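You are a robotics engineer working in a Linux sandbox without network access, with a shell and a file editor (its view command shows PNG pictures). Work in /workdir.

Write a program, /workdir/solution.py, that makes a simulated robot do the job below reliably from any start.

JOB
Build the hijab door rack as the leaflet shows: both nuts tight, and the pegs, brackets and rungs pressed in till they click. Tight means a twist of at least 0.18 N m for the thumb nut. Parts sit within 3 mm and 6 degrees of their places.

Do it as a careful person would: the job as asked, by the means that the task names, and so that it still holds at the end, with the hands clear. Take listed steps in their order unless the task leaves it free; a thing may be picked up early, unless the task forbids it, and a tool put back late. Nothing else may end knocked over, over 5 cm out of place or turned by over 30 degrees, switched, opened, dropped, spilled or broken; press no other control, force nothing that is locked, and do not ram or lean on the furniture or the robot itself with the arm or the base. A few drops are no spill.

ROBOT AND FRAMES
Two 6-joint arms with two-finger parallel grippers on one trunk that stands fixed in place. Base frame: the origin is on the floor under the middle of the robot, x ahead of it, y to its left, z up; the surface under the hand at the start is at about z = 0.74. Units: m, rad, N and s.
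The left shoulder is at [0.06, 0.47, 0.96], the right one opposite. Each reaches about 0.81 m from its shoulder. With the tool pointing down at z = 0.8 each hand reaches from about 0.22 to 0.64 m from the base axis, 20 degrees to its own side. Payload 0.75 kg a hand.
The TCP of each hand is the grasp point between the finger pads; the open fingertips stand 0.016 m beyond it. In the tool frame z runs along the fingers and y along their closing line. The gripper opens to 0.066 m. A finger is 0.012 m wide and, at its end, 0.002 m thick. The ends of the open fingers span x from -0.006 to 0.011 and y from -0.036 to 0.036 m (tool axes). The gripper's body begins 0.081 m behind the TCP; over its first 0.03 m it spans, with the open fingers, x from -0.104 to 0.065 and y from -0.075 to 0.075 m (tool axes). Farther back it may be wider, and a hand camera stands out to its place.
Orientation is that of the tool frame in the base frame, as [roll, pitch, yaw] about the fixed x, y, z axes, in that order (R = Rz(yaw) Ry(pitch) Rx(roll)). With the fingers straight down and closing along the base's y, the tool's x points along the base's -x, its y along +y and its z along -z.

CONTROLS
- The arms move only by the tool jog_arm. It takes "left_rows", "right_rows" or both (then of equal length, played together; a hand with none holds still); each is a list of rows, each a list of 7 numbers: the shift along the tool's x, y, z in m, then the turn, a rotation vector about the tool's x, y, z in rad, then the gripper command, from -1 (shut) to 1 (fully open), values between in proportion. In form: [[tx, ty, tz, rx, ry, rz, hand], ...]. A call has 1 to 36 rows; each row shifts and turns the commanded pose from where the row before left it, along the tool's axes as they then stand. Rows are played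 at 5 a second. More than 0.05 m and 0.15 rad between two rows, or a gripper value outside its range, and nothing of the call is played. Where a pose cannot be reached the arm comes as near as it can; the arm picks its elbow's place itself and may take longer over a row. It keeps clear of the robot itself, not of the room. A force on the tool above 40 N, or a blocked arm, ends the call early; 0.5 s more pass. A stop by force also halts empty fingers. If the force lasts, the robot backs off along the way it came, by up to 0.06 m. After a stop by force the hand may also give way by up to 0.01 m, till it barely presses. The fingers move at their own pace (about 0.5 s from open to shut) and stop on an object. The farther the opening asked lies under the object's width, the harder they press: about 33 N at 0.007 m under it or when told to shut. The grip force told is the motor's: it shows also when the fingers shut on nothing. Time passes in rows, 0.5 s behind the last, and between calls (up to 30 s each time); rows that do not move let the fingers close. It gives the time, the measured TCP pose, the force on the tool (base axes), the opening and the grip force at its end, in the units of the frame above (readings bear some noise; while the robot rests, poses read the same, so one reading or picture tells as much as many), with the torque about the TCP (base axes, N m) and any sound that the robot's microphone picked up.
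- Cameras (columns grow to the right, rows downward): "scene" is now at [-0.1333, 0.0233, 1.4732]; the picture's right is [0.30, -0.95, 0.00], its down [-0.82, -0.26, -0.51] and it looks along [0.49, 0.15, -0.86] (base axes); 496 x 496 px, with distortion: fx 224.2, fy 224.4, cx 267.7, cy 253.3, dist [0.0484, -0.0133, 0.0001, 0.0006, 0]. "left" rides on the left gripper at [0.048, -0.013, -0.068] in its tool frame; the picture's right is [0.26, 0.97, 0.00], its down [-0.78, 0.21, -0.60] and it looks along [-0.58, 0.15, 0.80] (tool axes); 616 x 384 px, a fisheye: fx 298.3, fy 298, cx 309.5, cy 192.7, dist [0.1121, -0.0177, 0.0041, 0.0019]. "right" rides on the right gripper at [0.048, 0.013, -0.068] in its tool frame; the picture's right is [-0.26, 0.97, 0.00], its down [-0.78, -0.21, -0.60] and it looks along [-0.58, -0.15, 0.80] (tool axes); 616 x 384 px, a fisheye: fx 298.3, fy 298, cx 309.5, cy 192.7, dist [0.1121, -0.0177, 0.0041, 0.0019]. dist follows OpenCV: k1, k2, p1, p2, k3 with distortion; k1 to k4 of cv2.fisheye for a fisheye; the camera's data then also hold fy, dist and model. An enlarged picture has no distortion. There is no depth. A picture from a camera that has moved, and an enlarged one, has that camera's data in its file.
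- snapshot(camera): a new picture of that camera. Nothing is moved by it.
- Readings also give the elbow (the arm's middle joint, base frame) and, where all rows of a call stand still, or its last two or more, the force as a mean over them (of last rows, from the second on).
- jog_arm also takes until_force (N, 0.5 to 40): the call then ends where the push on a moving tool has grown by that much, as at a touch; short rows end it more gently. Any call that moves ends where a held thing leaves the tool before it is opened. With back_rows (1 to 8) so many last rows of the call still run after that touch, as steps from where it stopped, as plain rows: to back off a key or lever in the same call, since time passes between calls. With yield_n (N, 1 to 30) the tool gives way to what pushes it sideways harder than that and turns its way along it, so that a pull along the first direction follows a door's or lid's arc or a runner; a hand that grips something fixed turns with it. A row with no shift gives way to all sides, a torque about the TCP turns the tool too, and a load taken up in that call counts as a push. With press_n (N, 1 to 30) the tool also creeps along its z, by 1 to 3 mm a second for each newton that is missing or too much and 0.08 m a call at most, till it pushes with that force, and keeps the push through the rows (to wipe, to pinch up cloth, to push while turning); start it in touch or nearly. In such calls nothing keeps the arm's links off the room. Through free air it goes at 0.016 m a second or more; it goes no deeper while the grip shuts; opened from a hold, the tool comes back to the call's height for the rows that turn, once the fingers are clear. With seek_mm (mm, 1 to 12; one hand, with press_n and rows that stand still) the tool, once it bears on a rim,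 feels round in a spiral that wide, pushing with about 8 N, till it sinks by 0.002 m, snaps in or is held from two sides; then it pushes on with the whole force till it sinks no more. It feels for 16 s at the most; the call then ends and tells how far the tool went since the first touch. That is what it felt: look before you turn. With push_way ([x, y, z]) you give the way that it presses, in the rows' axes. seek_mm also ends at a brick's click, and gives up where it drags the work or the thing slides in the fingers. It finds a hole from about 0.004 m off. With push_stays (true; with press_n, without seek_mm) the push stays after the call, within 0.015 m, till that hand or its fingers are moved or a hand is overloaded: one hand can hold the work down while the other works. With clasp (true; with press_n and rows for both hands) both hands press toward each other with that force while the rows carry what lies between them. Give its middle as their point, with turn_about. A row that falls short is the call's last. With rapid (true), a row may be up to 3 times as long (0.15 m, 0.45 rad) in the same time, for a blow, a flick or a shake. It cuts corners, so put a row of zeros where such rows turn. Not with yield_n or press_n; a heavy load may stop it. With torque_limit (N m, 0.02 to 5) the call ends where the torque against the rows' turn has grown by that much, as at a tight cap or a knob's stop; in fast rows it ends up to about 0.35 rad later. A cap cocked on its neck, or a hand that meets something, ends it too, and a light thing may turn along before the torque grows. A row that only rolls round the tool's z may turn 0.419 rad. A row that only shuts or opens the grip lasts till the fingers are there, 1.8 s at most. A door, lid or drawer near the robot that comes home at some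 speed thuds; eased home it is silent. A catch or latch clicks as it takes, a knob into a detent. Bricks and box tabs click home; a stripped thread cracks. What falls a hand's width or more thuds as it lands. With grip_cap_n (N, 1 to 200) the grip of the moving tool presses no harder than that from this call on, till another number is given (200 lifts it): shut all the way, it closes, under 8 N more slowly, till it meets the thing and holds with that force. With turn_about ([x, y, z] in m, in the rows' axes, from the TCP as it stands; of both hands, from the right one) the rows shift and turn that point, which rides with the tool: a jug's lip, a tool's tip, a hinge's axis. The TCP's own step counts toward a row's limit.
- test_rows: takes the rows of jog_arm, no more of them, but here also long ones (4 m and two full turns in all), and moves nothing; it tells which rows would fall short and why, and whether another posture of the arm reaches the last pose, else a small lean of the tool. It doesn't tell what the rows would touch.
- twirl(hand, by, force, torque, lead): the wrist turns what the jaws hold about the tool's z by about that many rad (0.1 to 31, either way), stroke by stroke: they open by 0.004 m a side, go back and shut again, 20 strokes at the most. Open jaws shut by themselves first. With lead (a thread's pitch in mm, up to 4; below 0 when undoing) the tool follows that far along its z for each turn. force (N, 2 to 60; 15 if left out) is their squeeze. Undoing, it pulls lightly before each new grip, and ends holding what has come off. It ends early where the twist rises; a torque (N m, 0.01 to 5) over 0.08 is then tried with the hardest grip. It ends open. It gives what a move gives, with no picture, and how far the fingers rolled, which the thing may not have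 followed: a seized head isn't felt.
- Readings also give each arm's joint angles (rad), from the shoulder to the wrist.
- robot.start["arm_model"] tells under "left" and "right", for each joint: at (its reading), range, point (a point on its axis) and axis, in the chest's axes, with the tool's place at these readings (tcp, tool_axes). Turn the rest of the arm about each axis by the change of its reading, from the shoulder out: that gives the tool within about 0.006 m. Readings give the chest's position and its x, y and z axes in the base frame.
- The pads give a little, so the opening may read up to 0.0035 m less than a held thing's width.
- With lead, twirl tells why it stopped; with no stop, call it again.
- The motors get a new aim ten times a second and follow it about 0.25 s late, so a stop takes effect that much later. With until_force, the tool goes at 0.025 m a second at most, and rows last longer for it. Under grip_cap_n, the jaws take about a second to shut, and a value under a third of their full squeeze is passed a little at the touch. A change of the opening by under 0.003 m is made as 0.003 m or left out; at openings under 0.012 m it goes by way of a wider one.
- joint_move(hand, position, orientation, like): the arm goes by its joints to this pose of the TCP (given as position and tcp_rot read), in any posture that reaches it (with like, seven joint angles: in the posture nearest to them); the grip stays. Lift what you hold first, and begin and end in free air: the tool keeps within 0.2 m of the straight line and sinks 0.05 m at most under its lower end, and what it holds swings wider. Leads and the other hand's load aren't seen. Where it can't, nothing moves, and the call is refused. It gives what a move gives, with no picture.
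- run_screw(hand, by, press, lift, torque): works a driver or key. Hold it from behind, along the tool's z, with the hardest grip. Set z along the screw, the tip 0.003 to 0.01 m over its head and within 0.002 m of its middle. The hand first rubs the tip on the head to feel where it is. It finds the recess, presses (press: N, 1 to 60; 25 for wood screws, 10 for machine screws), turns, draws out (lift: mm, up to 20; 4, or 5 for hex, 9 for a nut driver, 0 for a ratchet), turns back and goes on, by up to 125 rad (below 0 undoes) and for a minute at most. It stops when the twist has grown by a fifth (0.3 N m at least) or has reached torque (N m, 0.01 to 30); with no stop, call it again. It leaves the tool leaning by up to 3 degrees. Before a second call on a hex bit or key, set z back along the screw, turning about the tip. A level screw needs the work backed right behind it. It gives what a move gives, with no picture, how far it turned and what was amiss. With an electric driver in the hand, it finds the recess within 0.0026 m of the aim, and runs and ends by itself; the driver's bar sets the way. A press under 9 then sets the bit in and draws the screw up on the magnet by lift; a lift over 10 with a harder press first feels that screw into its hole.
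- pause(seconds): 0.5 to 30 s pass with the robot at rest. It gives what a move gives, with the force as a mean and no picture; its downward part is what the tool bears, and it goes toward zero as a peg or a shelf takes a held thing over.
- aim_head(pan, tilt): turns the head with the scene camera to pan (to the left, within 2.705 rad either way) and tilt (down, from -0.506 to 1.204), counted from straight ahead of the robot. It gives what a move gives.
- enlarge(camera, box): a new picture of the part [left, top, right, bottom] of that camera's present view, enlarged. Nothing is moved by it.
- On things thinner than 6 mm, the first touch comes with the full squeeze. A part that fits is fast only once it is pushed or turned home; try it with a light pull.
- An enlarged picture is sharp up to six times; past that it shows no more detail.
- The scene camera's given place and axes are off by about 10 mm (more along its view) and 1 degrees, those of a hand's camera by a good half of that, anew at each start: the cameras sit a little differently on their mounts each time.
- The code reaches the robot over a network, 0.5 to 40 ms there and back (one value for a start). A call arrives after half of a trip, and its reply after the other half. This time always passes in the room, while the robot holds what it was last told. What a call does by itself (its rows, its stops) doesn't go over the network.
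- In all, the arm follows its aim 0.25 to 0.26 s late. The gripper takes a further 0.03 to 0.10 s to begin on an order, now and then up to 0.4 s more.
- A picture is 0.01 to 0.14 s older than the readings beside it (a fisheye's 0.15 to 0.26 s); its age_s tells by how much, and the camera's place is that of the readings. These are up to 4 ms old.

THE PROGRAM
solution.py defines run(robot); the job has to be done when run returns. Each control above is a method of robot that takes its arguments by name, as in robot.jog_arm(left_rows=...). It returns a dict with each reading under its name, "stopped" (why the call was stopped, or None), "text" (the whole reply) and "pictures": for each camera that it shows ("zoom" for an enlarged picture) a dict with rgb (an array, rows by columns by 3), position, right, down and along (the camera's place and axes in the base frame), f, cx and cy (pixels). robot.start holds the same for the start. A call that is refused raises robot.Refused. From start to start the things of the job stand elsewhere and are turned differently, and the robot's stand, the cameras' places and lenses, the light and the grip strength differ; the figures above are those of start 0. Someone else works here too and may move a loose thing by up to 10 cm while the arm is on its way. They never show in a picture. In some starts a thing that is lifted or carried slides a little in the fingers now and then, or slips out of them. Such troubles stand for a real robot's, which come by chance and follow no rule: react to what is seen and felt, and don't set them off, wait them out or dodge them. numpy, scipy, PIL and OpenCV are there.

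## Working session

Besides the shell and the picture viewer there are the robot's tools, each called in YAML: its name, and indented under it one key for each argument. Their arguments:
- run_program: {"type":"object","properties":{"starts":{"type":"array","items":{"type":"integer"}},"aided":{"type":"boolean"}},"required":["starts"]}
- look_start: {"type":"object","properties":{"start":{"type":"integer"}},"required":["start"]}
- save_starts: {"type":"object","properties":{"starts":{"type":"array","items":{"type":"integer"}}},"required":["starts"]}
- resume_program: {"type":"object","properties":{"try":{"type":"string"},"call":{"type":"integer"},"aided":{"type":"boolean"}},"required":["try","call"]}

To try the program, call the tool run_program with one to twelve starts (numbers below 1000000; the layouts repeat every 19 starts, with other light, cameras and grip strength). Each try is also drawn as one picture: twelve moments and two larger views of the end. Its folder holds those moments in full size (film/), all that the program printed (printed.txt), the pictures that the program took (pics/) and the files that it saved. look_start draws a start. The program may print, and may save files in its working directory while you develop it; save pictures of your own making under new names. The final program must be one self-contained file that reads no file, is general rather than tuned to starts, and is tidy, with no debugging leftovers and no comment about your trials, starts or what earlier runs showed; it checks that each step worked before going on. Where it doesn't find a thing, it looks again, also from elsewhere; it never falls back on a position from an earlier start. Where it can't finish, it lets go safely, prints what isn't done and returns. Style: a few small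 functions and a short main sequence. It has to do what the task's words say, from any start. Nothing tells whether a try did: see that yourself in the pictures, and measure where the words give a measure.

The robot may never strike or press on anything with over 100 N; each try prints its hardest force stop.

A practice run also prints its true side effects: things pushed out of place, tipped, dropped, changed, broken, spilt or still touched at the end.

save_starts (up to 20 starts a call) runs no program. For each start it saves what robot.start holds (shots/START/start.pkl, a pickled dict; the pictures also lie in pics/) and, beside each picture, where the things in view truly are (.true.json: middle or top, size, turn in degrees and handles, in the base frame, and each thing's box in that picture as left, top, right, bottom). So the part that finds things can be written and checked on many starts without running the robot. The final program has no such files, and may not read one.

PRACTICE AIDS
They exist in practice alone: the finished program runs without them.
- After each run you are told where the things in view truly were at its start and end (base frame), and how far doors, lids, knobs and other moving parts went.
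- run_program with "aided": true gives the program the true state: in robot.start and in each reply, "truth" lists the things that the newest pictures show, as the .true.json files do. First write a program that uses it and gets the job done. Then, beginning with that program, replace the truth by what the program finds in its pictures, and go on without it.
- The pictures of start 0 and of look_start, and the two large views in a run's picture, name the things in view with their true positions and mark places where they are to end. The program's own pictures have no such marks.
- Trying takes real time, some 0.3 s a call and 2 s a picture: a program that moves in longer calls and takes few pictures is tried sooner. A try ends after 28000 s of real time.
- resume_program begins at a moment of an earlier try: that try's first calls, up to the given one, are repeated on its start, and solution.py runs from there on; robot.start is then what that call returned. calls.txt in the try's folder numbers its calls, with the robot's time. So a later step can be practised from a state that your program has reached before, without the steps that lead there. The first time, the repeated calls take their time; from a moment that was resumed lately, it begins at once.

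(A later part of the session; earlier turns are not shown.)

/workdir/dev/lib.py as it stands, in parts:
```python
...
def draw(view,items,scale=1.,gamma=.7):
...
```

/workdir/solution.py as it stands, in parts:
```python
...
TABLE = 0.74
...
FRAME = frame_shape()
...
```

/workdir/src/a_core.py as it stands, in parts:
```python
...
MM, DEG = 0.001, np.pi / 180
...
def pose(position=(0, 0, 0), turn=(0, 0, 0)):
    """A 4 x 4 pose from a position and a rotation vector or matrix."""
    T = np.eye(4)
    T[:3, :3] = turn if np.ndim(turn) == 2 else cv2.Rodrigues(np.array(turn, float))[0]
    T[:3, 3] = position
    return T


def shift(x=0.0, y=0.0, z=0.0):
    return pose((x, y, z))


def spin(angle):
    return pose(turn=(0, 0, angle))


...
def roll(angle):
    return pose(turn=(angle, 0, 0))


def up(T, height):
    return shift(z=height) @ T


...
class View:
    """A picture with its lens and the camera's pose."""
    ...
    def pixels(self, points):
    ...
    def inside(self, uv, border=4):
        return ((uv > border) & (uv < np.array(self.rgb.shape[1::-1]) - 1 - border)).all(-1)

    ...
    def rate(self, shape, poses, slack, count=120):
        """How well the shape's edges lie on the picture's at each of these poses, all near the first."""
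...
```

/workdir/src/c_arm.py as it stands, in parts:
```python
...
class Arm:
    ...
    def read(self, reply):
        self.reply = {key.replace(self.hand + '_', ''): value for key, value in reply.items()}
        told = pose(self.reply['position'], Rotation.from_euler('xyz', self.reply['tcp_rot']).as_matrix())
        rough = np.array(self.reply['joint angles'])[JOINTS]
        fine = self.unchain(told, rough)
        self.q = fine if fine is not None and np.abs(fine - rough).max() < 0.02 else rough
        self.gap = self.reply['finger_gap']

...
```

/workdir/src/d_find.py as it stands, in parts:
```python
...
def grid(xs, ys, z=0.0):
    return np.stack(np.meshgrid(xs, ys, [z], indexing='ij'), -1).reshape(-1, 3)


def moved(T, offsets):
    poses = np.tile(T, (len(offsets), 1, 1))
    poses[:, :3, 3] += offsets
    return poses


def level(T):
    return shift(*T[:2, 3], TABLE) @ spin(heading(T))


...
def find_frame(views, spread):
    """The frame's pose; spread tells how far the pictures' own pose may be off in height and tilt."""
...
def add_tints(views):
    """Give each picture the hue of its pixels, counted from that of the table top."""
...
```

```bash
cd /workdir && cat src/d_find.py src/e_plan.py; cat build.py dev/harness.py dev/lib.py dev/f1.py
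```

```text
# ---------------------------------------------------------------- finding things with the head's camera

TILES = [(0.21, 0.23), (0.52, 0.18), (-0.11, 0.2)]
NEAR, FAR = 0.22, 0.76


def grid(xs, ys, z=0.0):
    return np.stack(np.meshgrid(xs, ys, [z], indexing='ij'), -1).reshape(-1, 3)


def moved(T, offsets):
    poses = np.tile(T, (len(offsets), 1, 1))
    poses[:, :3, 3] += offsets
    return poses


def level(T):
    return shift(*T[:2, 3], TABLE) @ spin(heading(T))


def zoom(robot, scene, y, half):
    uv = scene.pixels(grid((NEAR, FAR), (y - half, y + half), TABLE))
    middle, size = (uv.max(0) + uv.min(0)) / 2, np.ptp(uv, axis=0).max() / 2
    return View(robot.enlarge(camera='scene', box=np.r_[middle - size, middle + size].tolist())['pictures']['zoom'])


def find_frame(views, spread):
    """The frame's pose; spread tells how far the pictures' own pose may be off in height and tilt."""
    spots = grid(np.arange(0.3, 0.62, 0.012), np.arange(0.05, 0.38, 0.012), TABLE)
    guesses = np.array([moved(spin(angle * DEG), spots) for angle in range(0, 360, 4)])
    scores = np.array([views[0].rate(FRAME, np.roll(poses, len(poses) // 2 + 14, 0), 9) for poses in guesses])
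    guesses = np.roll(guesses, len(spots) // 2 + 14, 1).reshape(-1, 4, 4)[np.argsort(-scores.ravel())[:16]]
    spread = [0.03, 0.03, *spread, 0.1]
    T = max((fit(views[:1], FRAME, T, spread, (12, 6, 3, 1.5)) for T in guesses), key=lambda found: found[1])[0]
    T, match, _ = fit(views, FRAME, T, spread, (3, 1.5, 0.8))
    note('frame found', match, mm(T))  # DEV
    if match < 0.55:
        raise Trouble('the frame is not to be seen')
    return T


def add_tints(views):
    """Give each picture the hue of its pixels, counted from that of the table top."""
    for view in views:
        view.tints = -np.diff(np.log(view.image + 4), axis=2)
    u, v = views[0].pixels(grid(np.arange(0.3, 0.65, 0.005), np.arange(0.05, 0.4, 0.005), TABLE)).round().astype(int).T
    wood = np.median(views[0].tints[v.clip(0, 495), u.clip(0, 495)], 0)
    for view in views:
        view.tints = view.tints - wood


def like(view, tint):
    width = 0.07 + 0.25 * np.linalg.norm(tint)
    return np.exp(-0.5 * (np.linalg.norm(view.tints - tint, axis=2) / width) ** 4)[None]


def guess_parts(view, kind, rests, y, half):
    """The poses in one picture at which both colour and edges suggest such a part, with their scores."""
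    core = kind.hull.middle + 0.55 * (kind.dots[::len(kind.dots) // 16] - kind.hull.middle)
    colour, steps, found = like(view, kind.tint), np.arange(-9, 9) * 3.5 * MM, []
    offsets = grid(steps, steps)
    offsets = offsets[np.argsort(np.linalg.norm(offsets, axis=1))]
    for cell in grid(np.arange(NEAR + 0.03, FAR, 0.063), np.arange(y - half + 0.03, y + half, 0.063)):
        for rest in rests:
            poses = moved(shift(*(cell - apply(rest, kind.hull.middle))[:2]) @ rest, offsets)
            shares = view.lookup(colour, poses, core)
            if shares.max() > 0.5:
                poses, shares = poses[shares > 0.5], shares[shares > 0.5]
                scores = view.rate(kind.shape, poses, 3, 48) * np.sqrt(shares)
                found += [(scores[i], poses[i], view, colour, core) for i in np.argsort(-scores)[:3]]
    return found


def find_parts(views, kind, count, taken, fallen):
    """Up to count loose parts of this kind, none of them where one is taken; fallen ones too, if asked."""
    step = int(np.clip(4 * MM / kind.hull.radius / DEG, 2, 15))
    rests = np.concatenate([[rest] if kind.turns is ROUND and abs(rest[2, 2]) > 0.99 else turned([rest], step)
                            for rest in kind.rests[:None if fallen else 1]])
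    guesses = [guess for view, tile in zip(views, TILES) for guess in guess_parts(view, kind, rests, *tile)]
    middle = lambda T: apply(T, kind.hull.middle)
    apart = lambda T, others, gap: all(np.linalg.norm((middle(T) - middle(S))[:2]) > gap for S in others)
    tried, fits = [], []
    for _, T, view, colour, core in sorted(guesses, key=lambda guess: -guess[0]):
        if len(tried) < 12 * count + 30 and sum(not apart(T, [S], 12 * MM) for S in tried) < 5:
            tried.append(T)
            T, match = fit_lying([view], kind, T, (3, 1.5, 0.8))
            fits.append((match * view.lookup(colour, T[None], core)[0] ** 0.5, T))
    parts = []
    for score, T in sorted(fits, key=lambda found: -found[0]):
        if apart(T, parts + taken, 17 * MM):
            if len(parts) < count + 1:  # DEV
                note('  part', kind.name, score, middle(T) / MM, T[2, 2], heading(T) / DEG)  # DEV
            parts += [T] * (score > 0.35)
    return parts[:count]


def fit_lying(views, kind, T, reaches):
    """Fit a part that can only slide and turn on what it lies on."""
    foot = shift(*apply(T, kind.hull.middle))
    S, match, _ = fit(views, kind.shape.at(inv(foot) @ T), foot, [0.005, 0.005, 1e-4, 1e-3, 1e-3, 0.15], reaches, 2.0)
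    return S @ inv(foot) @ T, match


def find_clutter(views, known):
    """Points in the bulky things that are neither table nor known, taken to be as tall as they may be."""
    points = []
    for view, (y, half) in zip(views, TILES):
        strange = (np.linalg.norm(view.tints, axis=2) > 0.13).astype(np.uint8)
        bulky = cv2.morphologyEx(cv2.medianBlur(strange, 9), cv2.MORPH_OPEN, cv2.getStructuringElement(cv2.MORPH_ELLIPSE, (33, 33)))
        column = grid(np.arange(NEAR + 0.08, FAR, 0.008), np.arange(y - half - 0.1, y + half, 0.008), TABLE)
        column = column[cKDTree(known[:, :2]).query(column[:, :2])[0] > 0.035]
        for _ in range(7):
            column = column[view.lookup(bulky[None], moved(np.eye(4), column), np.zeros((1, 3))) > 0]
            points.append(column)
            column = column + (0, 0, 0.01)
    return np.concatenate(points)


# ---------------------------------------------------------------- choosing a grasp

def is_clear(T, opening, dots):
    """Whether the gripper at T keeps off the table and off these points."""
    near = apply(inv(T), dots)
    return all(apply(T, solid.corners)[:, 2].min() > TABLE + low and solid.depth(near).min() > margin
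               for solids, low, margin in ((BODY.solids, 12 * MM, 6 * MM), (finger_shape(opening).solids, -1.5 * MM, MM))
               for solid in solids)


def choose(arm, kind, stops, dots, least=40):
    """The easiest grip that serves at each stop (a stack of poses to pick from): its strain, itself and the poses."""
    options, best = [], None
    for grip in kind.grips:
        strains = [arm.strain(poses @ grip) for poses in stops]
        options.append((sum(s.min() for s in strains), grip, strains))
    for bound, grip, strains in sorted(options, key=lambda option: option[0]):
        if bound >= least:
            break
        total, chosen, opening = 0, [], kind.width(grip) + 12 * MM
        for poses, strain in zip(stops, strains):
            usable = (i for i in np.argsort(strain) if total + strain[i] < least
                      and is_clear(poses[i] @ grip, opening, dots) and arm.reaches(poses[i] @ grip))
            i = next(usable, None)
            if i is None:
                break
            total, chosen = total + strain[i], chosen + [poses[i]]
        else:
            best, least = (total, grip, *chosen), total
    return best
"""python3 build.py [final | exp.py ...]"""
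import sys,glob,re
a=sys.argv[1:]
s=''.join(open(f).read() for f in sorted(glob.glob('/workdir/src/*.py')))
if a==['final']:
    s=''.join(l for l in s.splitlines(True) if not l.rstrip().endswith('# DEV'))
else:
    s+=''.join('\n\n'+open(f).read() for f in a)+open('/workdir/dev/harness.py').read()
compile(s,'solution.py','exec')
open('/workdir/solution.py','w').write(s)


import pickle as _pickle, traceback as _tb, base64 as _b64, zlib as _zlib
np.set_printoptions(linewidth=200, suppress=True, precision=2)
_NOTES = []


def note(*what):
    _NOTES.append(f'[{Logged.calls}] ' + ' '.join(f'{w:.2f}' if isinstance(w, float) else str(w) for w in what))


def show(name, view, items, scale=1.0, box=None):
    im = (255 * (np.ascontiguousarray(view.rgb) / 255.) ** 0.7).astype(np.uint8)
    im = cv2.resize(im, None, fx=scale, fy=scale, interpolation=cv2.INTER_CUBIC)
    for k, (shape, T) in enumerate(items):
        p, _ = view.samples(shape, T, 6.0 / scale)
        for u, v in (view.pixels(apply(T, p)) + 0.5) * scale - 0.5:
            cv2.circle(im, (int(round(u * 16)), int(round(v * 16))), 10, [(0, 255, 0), (255, 0, 255), (0, 255, 255)][k % 3], -1, cv2.LINE_AA, 4)
    cv2.imwrite(f'v{Logged.calls:04d}_{name}.jpg', im[..., ::-1], [cv2.IMWRITE_JPEG_QUALITY, 92])


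def mm(T):
    return twist(T) / ([MM] * 3 + [DEG] * 3)


def keep(name, thing):
    _pickle.dump(thing, open(f'k{Logged.calls:04d}_{name}.pkl', 'wb'))


class Logged:
    calls = 0

    def __init__(self, robot):
        self.robot, self.start, self.Refused, self.log = robot, robot.start, robot.Refused, []
        self.truth = robot.start.get('truth')

    def __getattr__(self, name):
        if name.startswith('_'):

        def call(**args):
            try:
                reply = getattr(self.robot, name)(**args)
            except self.Refused as e:
                note('REFUSED', name, e)
                raise
            Logged.calls += 1
            self.truth = reply.get('truth') or self.truth
            self.log.append((Logged.calls, name, args, {k: v for k, v in reply.items() if k != 'pictures'}))
            known = ('time_s', 'left_', 'right_', 'chest', 'head pan', 'left joints', 'right joints')
            extra = [l for l in reply['text'].split('\n') if l.strip() and not l.startswith(known)]
            if name not in ('snapshot', 'enlarge') and (extra or reply['stopped']):
                note('  >>', name, reply['stopped'], extra)
            return reply
        return call

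    def __getstate__(self):
        return {}

    def __setstate__(self, s):
        pass


_run = run


def run(robot):
    robot = Logged(robot)
    try:
        _run(robot)
    except BaseException:
        note(_tb.format_exc())
        print(_tb.format_exc()[-90:])
    finally:
        open('notes.txt', 'w').write('\n'.join(_NOTES) + '\n')
        _pickle.dump(robot.log, open('log.pkl', 'wb'))
import sys,pickle,json,glob,time
exec(''.join(open(f).read() for f in sorted(glob.glob('/workdir/src/*.py'))))
exec(open('/workdir/dev/harness.py').read().split('_run = run')[0])
def load_pic(path):
    d=json.load(open(path[:-4]+'.json')); d['rgb']=cv2.imread(path)[...,::-1].copy(); return d
def arm_from(d):
    a=Arm.__new__(Arm); a.__dict__.update(d); return a
def draw(view,items,scale=1.,gamma=.7):
    im=(255*(np.ascontiguousarray(view.rgb)/255.)**gamma).astype(np.uint8)
    im=cv2.resize(im,None,fx=scale,fy=scale,interpolation=cv2.INTER_CUBIC)
    for k,(shape,T,*c) in enumerate(items):
        p,_=view.samples(shape,T,6.0/scale)
        for u,v in (view.pixels(apply(T,p))+.5)*scale-.5:
            cv2.circle(im,(int(round(u*16)),int(round(v*16))),10,c[0] if c else (0,255,0),-1,cv2.LINE_AA,4)
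    return np.ascontiguousarray(im[...,::-1])
exec(open('/workdir/dev/lib.py').read())
tp=lambda t,dz=0: shift(*t['centre'][:2],t['foot_top_z'][0]+dz)@spin(t['yaw']*DEG)
NAMES={PLATE:'hanging plate',NUT:'thumb nut',PEG:'scarf peg',BRACKET:'rung bracket',RUNG:'rung'}
for f in sys.argv[1:]:
    d=pickle.load(open(glob.glob(f+'/k*_survey.pkl')[0],'rb')); V=[View(z) for z in d['zooms']]; t0=time.time()
    Ft=tp([t for t in d['truth'] if t['name']=='rack frame'][0])
    S=find_frame(V,(.03,.03,.03))
    eye=V[0].told[:3,3]
    tilt=pose(eye,np.cross(S[:3,2],(0,0,1)))@pose(-eye); fix=up(tilt,TABLE-(tilt@S)[2,3]); F=level(fix@S)
    for v in V: v.camera=fix@v.told
    add_tints(V); out=f'{f[-11:]} {_NOTES[-1].split()[3]} {mm(inv(Ft)@F)[[0,1,5]]} {time.time()-t0:.0f}s'; items=[]; W=Ft@inv(F)
    for kind,n in ((PLATE,2),(NUT,2),(PEG,5),(BRACKET,6),(RUNG,3)):
        t0=time.time(); _NOTES.clear(); P=find_parts(V,kind,n,[],False); sc=[float(l.split()[3]) for l in _NOTES]
        C=np.array([apply(W@T,(kind.dots.max(0)+kind.dots.min(0))/2) for T in P])
        e=[np.linalg.norm(C[:,:2]-t['centre'][:2],axis=1).min()/MM for t in d['truth'] if t['name']==NAMES[kind]]
        out+=f' | {kind.name} {len(P)} {sc[n-1]:.2f}/{sc[n] if len(sc)>n else 0:.2f} e{max(e+[0]):.0f} {time.time()-t0:.0f}s'; items+=[(kind.shape,T) for T in P]
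    C=find_clutter(V,np.concatenate([apply(F,FRAME.dots())]+[apply(T,s.dots()) for s,T in items]))
    print(out)
ims=[]
for v in (V[1],V[0],V[2]):
    im=draw(v,items+[(FRAME,F)],1.)
    for u,w in v.pixels(C[C[:,2]<TABLE+.005]).astype(int): cv2.circle(im,(u,w),1,(0,0,255),-1)
    for u,w in v.pixels(C[C[:,2]>TABLE+.055]).astype(int): cv2.circle(im,(u,w),1,(255,0,0),-1)
    ims.append(im)
cv2.imwrite('/tmp/m.jpg',np.hstack(ims))
```

```bash
cd /workdir && cat dev/ecommon.py dev/e13.py dev/e14.py
```

```text
def true_pose(t, dz=0):
    return shift(*t['centre'][:2], t['foot_top_z'][0] + dz) @ spin(t['yaw'] * DEG)


def sight(arm, F, first):
    view = arm.look()
    pivot = view.camera
    shape = FRAME.at(inv(pivot) @ F)
    T, m, n = locate(view, shape, pivot, np.repeat([.012, .05], 3) if first else np.repeat([.004, .02], 3), count=6000, slack=7)
    note('sight', m, n, mm(inv(pivot) @ T))
    show('sight', view, [(shape, T)])
    return T @ inv(pivot) @ F, view


def see(arm, shape, T, spread, name, view=None):
    view = view or arm.look()
    S, m, n = locate(view, shape, T, np.multiply(spread, [MM] * 3 + [DEG] * 3), slack=7)
    note('see', name, m, n, mm(inv(T) @ S))
    show(name, view, [(shape, S)], 1.5)
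    return S


def frame_now(arm, F, view, held=None):
    if held:
        view.blinds += [(s.at(held[1]), MM) for s in held[0].solids]
    S, m, n = fit([view], FRAME, F, np.r_[[.003] * 3, [.004] * 3], (8, 4, 2, 1, .8))
    note('frame', m, n, mm(inv(F) @ S))
    show('frame', view, [(FRAME, S)] + ([held] if held else []), 1.5)
    return S


PARK = {'left': shift(.25, .62, 1.05) @ DOWN, 'right': shift(.3, -.42, 1.05) @ DOWN}


def zoom(robot, scene, points):
    uv = scene.pixels(np.array(points))
    middle, half = (uv.max(0) + uv.min(0)) / 2, np.ptp(uv, axis=0).max() / 2
    return robot.enlarge(camera='scene', box=[float(v) for v in np.r_[middle - half, middle + half]])['pictures']['zoom']


def survey_pictures(robot):
    reply = robot.aim_head(pan=.2, tilt=.75)
    picture = reply['pictures'].get('scene') or robot.snapshot(camera='scene')['pictures']['scene']
    scene = View(picture)
    zooms = [zoom(robot, scene, [(x, y + dy, TABLE) for x in (.23, .76) for dy in (-w, w)]) for y, w in ((.21, .23), (.52, .17), (-.1, .19))]
    keep('survey', dict(scene=picture, zooms=zooms, truth=robot.truth))
    return scene


def start(robot, right=True):
    L, R = Arm(robot, 'left'), Arm(robot, 'right')
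    for a in (L, R):
        note('mount', a.find_mount(robot.start['pictures'][a.hand]), mm(a.mount))
        a.travel(PARK[a.hand])
    scene = survey_pictures(robot)
    truth = robot.truth
    g = lambda n, dz=0: [true_pose(t, dz) for t in truth if t['name'] == n]
    F = g('rack frame')[0]
    loose = dict(plate=g('hanging plate'), peg=sorted(g('scarf peg', .011), key=lambda T: T[0, 3]), bracket=g('rung bracket'), rung=g('rung', .009))
    for k, (x, y, z, yaw, tilt) in enumerate([(0, -100, 200, 0, 0), (-60, -40, 130, -50, 0), (-30, -100, 130, 40, 0), (40, -80, 130, 0, -15), (-120, 0, 110, -30, 10), (-60, 20, 150, 10, -20)]):
        p = apply(F, np.array([x, y, z]) * MM)
        L.travel(shift(*p) @ spin(yaw * DEG) @ pitch(tilt * DEG) @ DOWN)
        S, view = sight(L, F, k == 0)
        L.learn(F @ inv(S) @ view.camera)
    G = shift(-.04, .110, .002) @ spin(0) @ pitch(-25 * DEG) @ DOWN @ shift(-.004, 0, -.018)
    L.travel(shift(z=.1) @ F @ G)
    L.line(shift(z=.03) @ F @ G)
    S, view = sight(L, F, False)
    L.learn(F @ inv(S) @ view.camera)
    L.line(F @ G)
    L.grip(0)
    F2 = shift(.36, .22, TABLE) @ spin(-90 * DEG)
    L.line(F2 @ G, pace=.012)
    L.grip(OPEN)
    L.line(shift(z=.1) @ F2 @ G)
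    S, view = sight(L, F2, True)
    F = shift(*S[:2, 3], TABLE) @ spin(heading(S))
    if right:
        L.travel(PARK['left'])
        for k, (x, y, z, yaw, tilt) in enumerate([(.32, .13, .95, 65, -25), (.28, .06, .88, 20, -10), (.36, .10, .87, 90, -25), (.30, .18, .88, 60, -35), (.38, .04, .92, 110, -20), (.27, .05, .86, 90, 0)]):
            R.travel(shift(x, y, z) @ spin(yaw * DEG) @ pitch(tilt * DEG) @ DOWN)
            S, view = sight(R, F, k == 0)
            R.learn(F @ inv(S) @ view.camera)
        R.travel(PARK['right'])
    return L, R, F, loose, scene


def save(L, R, **more):
    keep('state', dict(L={k: v for k, v in L.__dict__.items() if k != 'robot'}, R={k: v for k, v in R.__dict__.items() if k != 'robot'}, calls=Logged.calls, **more))


def restore(robot):
    d = _pickle.loads(_zlib.decompress(_b64.b64decode(STATE)))
    for k in 'LR':
        a = Arm.__new__(Arm)
        a.__dict__.update(d[k], robot=robot)
        d[k] = a
    Logged.calls = d['calls']
    return d


def site(F, xy, z):
    return F @ shift(xy[0] * MM, xy[1] * MM, z * MM)


def above(T, z):
    return up(T, max(0, z - T[2, 3]))


def lifted(T, h):
    """up, at right angles to the closing line"""
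    return pose(unit([0, 0, 1] - T[2, 1] * T[:3, 1]) * h) @ T


def pick(arm, kind, T, G, spread=(4, 4, 2, .5, .5, 4)):
    arm.travel(above(arm.tool, .88))
    arm.travel(up(T @ G, .09))
    arm.opening = kind.width(G) + .018
    arm.line(lifted(T @ G, .03))
    T = see(arm, kind.shape, T, spread, kind.name)
    arm.line(lifted(T @ G, .010))
    arm.settle((0, 0, .012), 1.0 * MM)
    arm.line(T @ G)
    note('at grasp', mm(inv(T @ G) @ arm.tool))
    arm.grip(0)
    note('gap', arm.gap / MM, kind.width(G) / MM, arm.reply['grip_force'], mm(inv(T @ G) @ arm.tool))
    H = inv(arm.tool) @ T
    H[1, 3] = inv(G)[1, 3]
    arm.line(lifted(arm.goal, .025), pace=.008)
    return H


def approach(L, F, kind, H, rel, point=(0, 0, 0), side=None, clear=.825):
    top, shape = kind.touch, kind.shape
    goal = lambda h: up(F @ rel @ inv(H), h)
    stand = goal(top + .018)
    stand = stand @ shift(y=.025 * np.sign((F - stand)[:3, 3] @ stand[:3, 1]))
    ahead = pose(stand[:3, 0] * [-.015, -.015, 0]) @ stand
    stand = ahead if L.strain(ahead[None])[0] < L.strain(stand[None])[0] + 2 else stand
    high = lambda T: up(T, max(0, clear - apply(T @ H, kind.dots)[:, 2].min()))
    L.bias, L.trim = np.zeros(6), np.zeros(6)
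    L.line(high(L.goal), high(stand), stand)
    view = L.look()
    H0 = H
    H = inv(L.tool) @ see(L, shape, L.tool @ H, (1.5, 1.5, 1.5, 2, 2, 2), kind.name + '_held', view)
    F = frame_now(L, F, view, (shape, L.tool @ H))
    L.line(goal(top + .018), goal(top + .006))
    return F, H


def where(L, F, rel, H, what):
    note(what, mm(inv(F @ rel) @ L.tool @ H), L.reply['contact_force'], L.gap / MM, L.reply['time_s'])


def thumb(arm, T, travel=.012):
    """T: tool pose at first touch"""
    arm.line(up(T, .03))
    arm.grip(0)
    arm.line(up(T, .004))
    arm.settle(TIP, 1.2 * MM)
    arm.line(up(T, -.001), pace=.004)
    note('touch', arm.miss(TIP) / MM, arm.reply['contact_force'], apply(arm.tool, TIP)[2] / MM)
    ok = arm.press(travel)
    arm.line(up(arm.goal, .04), pace=.015)
    return ok


def put(L, F, kind, H, rel, point=(0, 0, 0), levels=(-1, -3, -5, -7), sunk=1.5, release=True, **more):
    for attempt in range(5):
        F, H = approach(L, F, kind, H, rel, point=point, **more)
        where(L, F, rel, H, 'hover')
        for h in levels:
            L.line(up(F @ rel @ inv(H), kind.touch + h * MM), pace=.004)
            where(L, F, rel, H, f'lowered {h}')
        if (L.tool @ H)[2, 3] - (F @ rel)[2, 3] < kind.touch - sunk * MM:
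            break
        L.line(up(F @ rel @ inv(H), kind.touch + .006))
    else:
        raise Trouble('not in')
    if not release:
        return F, H
    see(L, kind.shape, L.tool @ H, (1, 1, 2, 2, 2, 2), kind.name + '_in')
    L.grip(L.gap + .014)
    L.line(up(L.goal, .035))
    view = L.look()
    F = frame_now(L, F, view)
    S = see(L, kind.shape, up(F @ rel, .004), (1, 1, 2, 2, 2, 2), kind.name + '_on', view)
    note('lies', mm(inv(F @ rel) @ S))
    return F, S


def check(L, F, kind, rel):
    L.grip(.04)
    view = L.look()
    F = frame_now(L, F, view)
    S = see(L, kind.shape, F @ rel, (1, 1, 2, 2, 2, 2), kind.name + '_home', view)
    return F
def trials(arm, F, kind, H, rel, point, count):
    for k in range(count):
        F0 = F
        F, H = approach(arm, F, kind, H, rel, point=point, clear=.79)
        p = apply(H, point)
        level = apply(F @ rel, point)[2] + kind.touch
        state = lambda: np.r_[arm.miss(p)[:2], apply(arm.tool, p)[2] - level] / MM
        n = Logged.calls
        gap = arm.hover(p, level)
        out = [Logged.calls - n, state()]
        arm.line(up(arm.goal, -gap - .002))
        out.append(state())
        if k % 2:
            arm.bear([(0, 0, -4)] * 2, p)
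            out.append(state())
            arm.bear([(2 * np.cos(a), 2 * np.sin(a), -4) for a in np.arange(12) * np.pi / 3] + [(0, 0, -4)], p)
            out.append(state())
        else:
            for _ in range(2):
                arm.line(up(arm.goal, -.002))
                out.append(state())
        note('TRIAL', kind.name, 'AB'[k % 2], 'moved', mm(inv(F0) @ F)[:2].round(1), *[np.round(o, 1) for o in out])
        arm.line(up(arm.goal, .012))
    return F, H


def run(robot):
    L, R, F, loose, scene = start(robot)
    dots = apply(F, FRAME.dots())
    x = round(loose['plate'][0][0, 3], 2)
    N = shift(*{.5: (.32, .421), .49: (.318, .528)}.get(x, (.318, .516)), TABLE)
    H = pick(L, NUT, N @ spin(-15 * DEG), NUT.grips[0], (4, 4, 1, .5, .5, 10))
    F, H = trials(L, F, NUT, H, site(np.eye(4), STUDS[0], BAR + 4) @ spin(75 * DEG), (0, 0, 0), 10)
    L.line(up(L.goal, .04), up(N @ NUT.grips[0], .08), N @ NUT.grips[0])
    L.grip(.045)
    L.line(up(L.goal, .08))
    _, G, P, S = choose(L, PEG, [loose['peg'][0] @ PEG.turns, site(F, HOLES[3], BAR) @ PEG.turns], dots)
    H = pick(L, PEG, P, G)
    F, H = trials(L, F, PEG, H, inv(F) @ S, (0, 0, -.011), 10)
    L.line(up(L.goal, .08))
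    L.travel(PARK['left'])
    B = sorted(loose['bracket'], key=lambda T: np.linalg.norm(T[:2, 3] - R.points[0, :2]))
    _, G, P, S = choose(R, BRACKET, [B[0] @ BRACKET.turns, site(F, (150, 35), BAR) @ BRACKET.turns], dots)
    H = pick(R, BRACKET, P, G)
    F, H = trials(R, F, BRACKET, H, inv(F) @ S, (0, 0, 0), 10)
    robot.aim_head(pan=0, tilt=-.4)
def steer(self, point, miss, drop, W, gain):
    T, J = self.chain(self.q + self.offsets)
    sway = (J[:3] + np.cross(J[3:].T, T[:3, :3] @ point).T) * W
    fix = np.r_[miss[:2], 0] * gain
    fix = fix * min(1, 1.5 * MM / np.linalg.norm(fix))
    self.bias = self.bias + W * (sway.T @ np.linalg.solve(sway @ sway.T + 1e-5 * np.eye(3), fix))
    self.line(up(self.goal, -drop))


def run(robot):
    L, R = Arm(robot, 'left'), Arm(robot, 'right')
    for a in (L, R):
        a.travel(PARK[a.hand])
    sites = [(L, (.478, .37, .83), -20, 0), (L, (.465, .12, .85), -40, 0), (L, (.478, .07, .82), -45, 0),
             (R, (.395, .07, .83), 90, 25), (R, (.27, .07, .83), 90, 5)]
    for arm, p, yaw, lean in sites:
        if arm is R and L:
            L.travel(up(L.goal, .1)); L.travel(PARK['left']); L = None
        T = holds([np.array(p) / MM], (yaw,), (lean,), 0)[0]
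        arm.travel(up(T, .03))
        point = np.array([0, 0, .03])
        for variant, (W, gain, drop) in enumerate([((.1, 1, 1, 2, 0, 0), .7, .003), ((.1, 1, 1, 2, 2, 0), .7, .003), ((1, 1, 1, 0, 0, 0), .7, .003), ((.1, 1, 1, 2, 0, 0), .6, .002)]):
            a = []
            for k in range(4):
                arm.bias = np.zeros(6)
                arm.line(up(T, .03), up(T, .018))
                b = []
                for j in range(7):
                    b.append(np.linalg.norm(arm.miss(point)[:2]) / MM)
                    steer(arm, point, arm.miss(point), drop, np.array(W), gain)
                a.append(b + [np.linalg.norm(arm.miss(point)[:2]) / MM])
            a = np.array(a)
            note('GL', arm.hand[0], p[:2], variant, np.sqrt((a ** 2).mean(0)).round(1), 'late rms', np.sqrt((a[:, 4:] ** 2).mean()))
    robot.aim_head(pan=0, tilt=-.4)
```

```bash
cd /workdir && cat dev/e8.py dev/e11.py dev/e12.py dev/t1.py dev/mkstate.py
```

```text
def run(robot):
    L, R, F, loose, scene = start(robot)
    save(L, R, F=F, loose=loose)
    B = sorted(loose['bracket'], key=lambda T: np.linalg.norm(T[:2, 3] - R.points[0, :2]))
    for k, xy in enumerate([(150, 35), (-150, 35)]):
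        P, arm = B.pop(0), R
        dots = np.concatenate([apply(F, FRAME.dots())] + [apply(T, BRACKET.dots) for T in B] + [apply(T, RUNG.dots) for T in loose['rung']])
        seat = site(F, xy, BAR) @ BRACKET.turns
        if k:
            stage = np.array([F @ shift(x * MM, y * MM) @ spin(a * DEG) for x in (90, 60, 30, 0) for y in (-75, -45, -15) for a in range(0, 360, 15)])
            _, G, P, S = choose(R, BRACKET, [P @ BRACKET.turns, stage], dots)
            H = pick(R, BRACKET, P, G)
            R.line(up(R.goal, .06), up(S @ inv(H), .08), up(S @ inv(H), .015))
            H = inv(R.tool) @ see(R, BRACKET.shape, R.tool @ H, (1.5, 1.5, 1.5, 2, 2, 2), 'bracket_held')
            R.line(up(S @ inv(H), -.001), pace=.005)
            where(R, S, np.eye(4), H, 'set down')
            P = R.tool @ H
            R.grip(R.gap + .014)
            R.line(up(R.goal, .08))
            R.travel(PARK['right'])
            arm = L
        _, G, P, S = choose(arm, BRACKET, [P @ BRACKET.turns, seat], dots)
        H = pick(arm, BRACKET, P, G)
        rel = inv(F) @ S
        F, S = put(arm, F, BRACKET, H, rel)
        T = np.array([up(F @ rel, .004) @ t @ h for t in BRACKET.turns for h in holds([(0, 0, 28)], (0,), range(0, 31, 5), 15.8)])
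        thumb(arm, T[np.argmin(arm.strain(T))])
        F = check(arm, F, BRACKET, rel)
        arm.travel(above(arm.tool, .9))
        arm.travel(PARK[arm.hand])
        save(L, R, F=F, loose=loose)
    P = max(loose['rung'], key=lambda T: T[1, 3])
    _, G, P, S = choose(L, RUNG, [P @ RUNG.turns, site(F, (0, 35), BAR + 32.3) @ RUNG.turns], dots[:10])
    H = pick(L, RUNG, P, G, (3, 3, 1, .5, .5, 1))
    rel = inv(F) @ S
    F, S = put(L, F, RUNG, H, rel, sunk=-9)
    for x in (-128, 128):
        thumb(L, site(F, (x, 35), BAR + 32.3 + 6 + 5) @ holds([(0, 0, 0)], (90,), (0,), 15.8)[0])
    F = check(L, F, RUNG, rel)
    save(L, R, F=F, loose=loose)
def run(robot):
    L, R, F, loose, scene = start(robot, right=False)
    dots = apply(F, FRAME.dots())
    nuts = {0: (.32, .421), 6: (.318, .528), 18: (.318, .516)}
    N = shift(*min(nuts.values(), key=lambda p: 0), TABLE)
    P = min(loose['plate'], key=lambda T: T[0, 3])
    xy = STUDS[0]
    _, G, P, S = choose(L, PLATE, [P @ PLATE.turns, site(F, (xy[0], xy[1] + 9), BAR) @ PLATE.turns], dots)
    H = pick(L, PLATE, P, G)
    rel = inv(F) @ S
    F, S = put(L, F, PLATE, H, rel, point=(0, -.009, 0), levels=(-1, -4, -8, -12, -15), sunk=8)
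    rel = site(np.eye(4), xy, BAR + 4) @ spin(np.pi / 2)
    G = NUT.grips[0]
    H = pick(L, NUT, N @ spin(-15 * DEG), G, (4, 4, 1, .5, .5, 10))
    rel = rel @ spin(-15 * DEG)
    F, H = put(L, F, NUT, H, rel, levels=(-1, -3, -5, -7), release=False)
    save(L, R, F=F, H=H, rel=rel, loose=loose)
    for k in range(5):
        L.call('twirl', hand='left', by=25, torque=.25, lead=1)
        where(L, F, rel, H, 'twirled')
        view = L.look()
        see(L, NUT.shape, F @ rel, (1, 1, 6, 2, 2, 10), 'nut_on', view)
        if 'twist' in L.reply['text']:
            break
def run(robot):
    d = restore(robot)
    L, R, F, H, rel, N = d['L'], d['R'], d['F'], d['H'], d['rel'], d['N']
    AX = np.array([0, 0, .016])
    for k in range(1):
        L.grip(.042)
        L.wind(-300 * DEG)
        view = L.look()
        F = frame_now(L, F, view)
        N = see(L, NUT.shape, pose(N[:3, 3] - [0, 0, .0005], L.tool[:3, :3] @ inv(NUT.grips[0])[:3, :3]), (1, 1, 1, 1, 1, 10), 'nut_on', view)
        note('nut', mm(inv(F @ rel) @ N), 'in tool', mm(inv(L.tool) @ N @ NUT.grips[0]))
        turn = wrap(heading(N @ NUT.grips[0]) - heading(L.goal), 30 * DEG)
        T = pose([*N[:2, 3], (F @ rel)[2, 3] + .016 + max(.004, N[2, 3] - (F @ rel)[2, 3] + .0025)], (spin(heading(L.goal) + turn + np.pi) @ DOWN)[:3, :3])
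        L.line(T)
        L.relax()
        L.settle(AX, MM)
        L.grip(0)
        note('gripped', L.gap / MM, L.reply['grip_force'], L.miss(AX) / MM)
        L.wind(140 * DEG)
        save(L, R, F=F, H=H, rel=rel, N=N)
        for j in range(30):
            L.wind(5 * DEG)
            note('wound', L.reply['ft_torque'], L.reply['contact_force'], (L.q[5] - L.plan[5]) / DEG, L.gap / MM, L.reply['grip_force'], L.miss(AX) / MM)
            if L.reply['ft_torque'][2] > .45:
                break
        view = L.look()
        F = frame_now(L, F, view)
import sys,pickle,json,glob,time
exec(open('/workdir/solution.py').read().split('_run = run')[0])
class Rb: pass
lean=lambda T:int(round(np.arccos(-T[2,2])/DEG))
for s in range(19):
    r=Rb(); r.start=pickle.load(open(f'/workdir/shots/{s}/start.pkl','rb'))
    th={}
    for f in glob.glob(f'/workdir/shots/{s}/pics/*.true.json'):
        for t in json.load(open(f))['things']: th[(t['name'],tuple(t['centre']))]=t
    g=lambda n,dz=0:[shift(*t['centre'][:2],t['foot_top_z'][0]+dz)@spin(t['yaw']*DEG) for t in th.values() if t['name']==n]
    L,R=Arm(r,'left'),Arm(r,'right'); F=shift(.36,.22,TABLE)@spin(-90*DEG)
    B=g('rung bracket'); U=sorted(g('rung',.009),key=lambda T:-T[1,3])
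    fixed=[apply(F,FRAME.dots())]+[apply(T,RUNG.dots) for T in U]+[apply(F@shift(x*MM,y*MM,BAR*MM),PEG.dots) for x,y in HOLES]; t=time.time(); out=''
    stage=np.array([F@shift(x*MM,y*MM)@spin(a*DEG) for x in (90,60,30,0) for y in (-75,-45,-15) for a in range(0,360,15)])
    for x,y in [(150,-95),(150,-30),(150,35),(-150,35),(-150,-30),(-150,-95)]:
        seat=F@shift(x*MM,y*MM,BAR*MM)
        dots=lambda k:np.concatenate(fixed+[apply(T,BRACKET.dots) for j,T in enumerate(B) if j!=k])
        c=[(choose(R,BRACKET,[b@BRACKET.turns,seat@BRACKET.turns],dots(k),8),k) for k,b in enumerate(B)]
        c=[x for x in c if x[0]]; tag='D'
        if not c:
            c=[(choose(R,BRACKET,[b@BRACKET.turns,stage],dots(k)),k) for k,b in enumerate(B)]
            c=[x for x in c if x[0]]; tag='S'
        if not c: out+=' NONE'; break
        (st,G,P,Q),k=min(c,key=lambda x:x[0][0]); d=dots(k); B.pop(k)
        out+=f' | {tag}{st:.0f} l{lean(P@G)} w{BRACKET.width(G)/MM:.0f}'
        if tag=='S':
            c=choose(L,BRACKET,[Q@BRACKET.turns,seat@BRACKET.turns],d); out+=f' {Q[0,3]:.2f},{Q[1,3]:.2f}>'+(f'l{lean(Q@c[1])}w{BRACKET.width(c[1])/MM:.0f}' if c else 'NONE')
        fixed.append(apply(seat,BRACKET.dots))
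    print(s,round(time.time()-t,1),out)
import sys,zlib,base64
open('/workdir/dev/state.py','w').write('STATE = %r\n'%base64.b64encode(zlib.compress(open(sys.argv[1],'rb').read())))
```

```bash
cd /workdir && python3 - <<'E'
import re
s=open('src/d_find.py').read()
s=s.replace("""            parts += [T] * (score > 0.35)
""","""            if score > 0.35:
                parts.append(T)
""")
s=s.replace("""    guesses = np.array([moved(spin(angle * DEG), spots) for angle in range(0, 360, 4)])
    scores = np.array([views[0].rate(FRAME, np.roll(poses, len(poses) // 2 + 14, 0), 9) for poses in guesses])
    guesses = np.roll(guesses, len(spots) // 2 + 14, 1).reshape(-1, 4, 4)[np.argsort(-scores.ravel())[:16]]
""","""    spots = spots[np.argsort(np.linalg.norm(spots - spots.mean(0), axis=1))]
    guesses = np.array([moved(spin(angle * DEG), spots) for angle in range(0, 360, 4)])
    scores = np.concatenate([views[0].rate(FRAME, poses, 9) for poses in guesses])
    guesses = guesses.reshape(-1, 4, 4)[np.argsort(-scores)[:16]]
""")
s=s.replace("""    u, v = views[0].pixels(grid(np.arange(0.3, 0.65, 0.005), np.arange(0.05, 0.4, 0.005), TABLE)).round().astype(int).T
    wood = np.median(views[0].tints[v.clip(0, 495), u.clip(0, 495)], 0)
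""","""    uv = views[0].pixels(grid(np.arange(0.3, 0.65, 0.005), np.arange(0.05, 0.4, 0.005), TABLE))
    u, v = uv[views[0].inside(uv)].astype(int).T
    wood = np.median(views[0].tints[v, u], 0)
""")
open('src/d_find.py','w').write(s)
E
time python3 dev/f1.py runs/020_start1 runs/023_start18 runs/023_start6 runs/025_start0 runs/020_start13
```

```text
/020_start1 0.91 [-16.87   9.34   0.14] 2s | plate 2 0.81/0.72 e2 9s | nut 2 0.89/0.00 e0 2s | peg 5 0.48/0.47 e1 17s | bracket 6 0.79/0.76 e47 8s | rung 3 0.86/0.74 e2 14s
023_start18 0.89 [-1.61  2.82  0.13] 2s | plate 2 0.70/0.69 e1 9s | nut 2 0.87/0.00 e0 2s | peg 5 0.39/0.39 e54 15s | bracket 6 0.63/0.62 e2 8s | rung 3 0.82/0.71 e1 15s
/023_start6 0.92 [11.57  0.86 -1.53] 2s | plate 2 0.70/0.69 e101 9s | nut 2 0.85/0.00 e0 2s | peg 5 0.49/0.45 e2 17s | bracket 6 0.76/0.72 e118 8s | rung 3 0.81/0.72 e2 15s
/025_start0 0.92 [-5.4  13.55  0.2 ] 2s | plate 2 0.75/0.67 e1 9s | nut 2 0.83/0.14 e0 2s | peg 5 0.62/0.47 e1 19s | bracket 6 0.78/0.70 e1 8s | rung 3 0.83/0.67 e1 15s
020_start13 0.93 [ 0.19 14.31  0.19] 2s | plate 2 0.75/0.61 e1 9s | nut 2 0.83/0.19 e0 2s | peg 5 0.67/0.45 e1 16s | bracket 6 0.78/0.63 e1 8s | rung 3 0.81/0.69 e0 15s
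real	4m25.690s
user	4m25.185s
sys	0m0.554s
```

View /tmp/m.jpg

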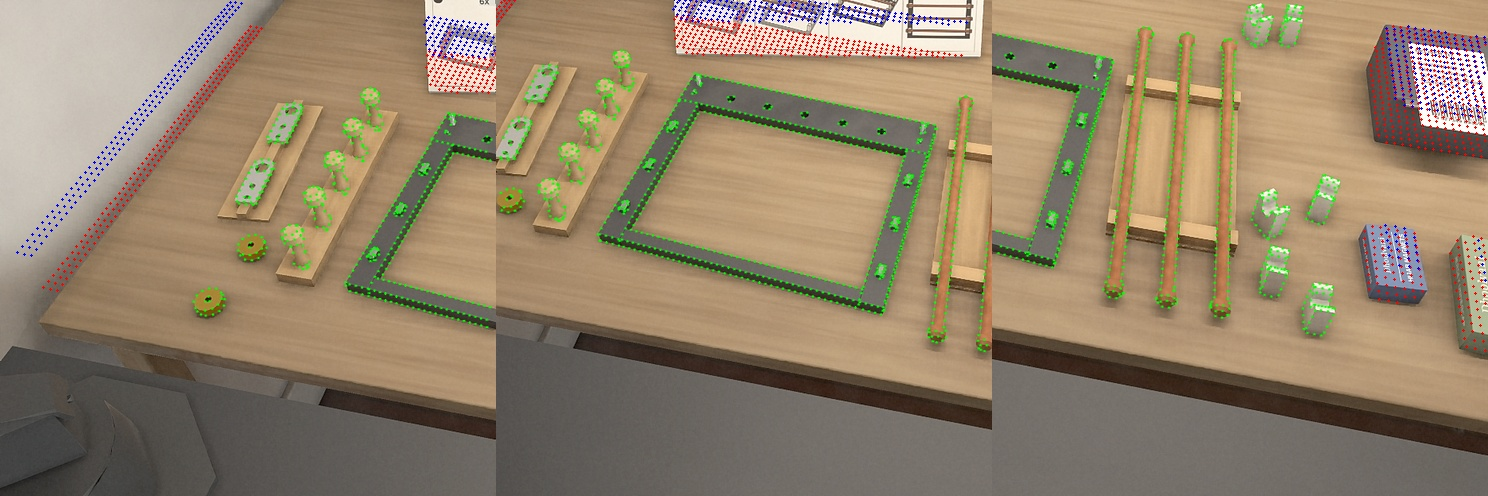

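```bash
cd /workdir && ls runs/*/k*_survey.pkl && cat > dev/f2.py <<'E'
exec(open('/workdir/dev/lib.py').read())
tp=lambda t,dz=0: shift(*t['centre'][:2],t['foot_top_z'][0]+dz)@spin(t['yaw']*DEG)
def load(f):
    d=pickle.load(open(glob.glob(f+'/k*_survey.pkl')[0],'rb')); V=[View(z) for z in d['zooms']]
    S=find_frame(V,(.03,.03,.03))
    eye=V[0].told[:3,3]
    tilt=pose(eye,np.cross(S[:3,2],(0,0,1)))@pose(-eye); fix=up(tilt,TABLE-(tilt@S)[2,3]); F=level(fix@S)
    for v in V: v.camera=fix@v.told
    add_tints(V); return d,V,F
if __name__=='__main__':
  rows=[]
  for f in sys.argv[1:]:
    d,V,F=load(f); ims=[]
    for v in (V[1],V[0],V[2]):
        ims.append(draw(v,[],1.))
    rows.append(np.hstack(ims))
  cv2.imwrite('/tmp/m.jpg',np.vstack(rows))
E
python3 dev/f2.py runs/020_start1 runs/023_start18 runs/023_start6
```

```text
runs/020_start1/k0007_survey.pkl
runs/020_start13/k0007_survey.pkl
runs/023_start18/k0007_survey.pkl
runs/023_start6/k0007_survey.pkl
runs/025_start0/k0007_survey.pkl
runs/025_start1/k0007_survey.pkl
runs/026_start0/k0007_survey.pkl
runs/031_start0/k0007_survey.pkl
runs/031_start6/k0007_survey.pkl
```

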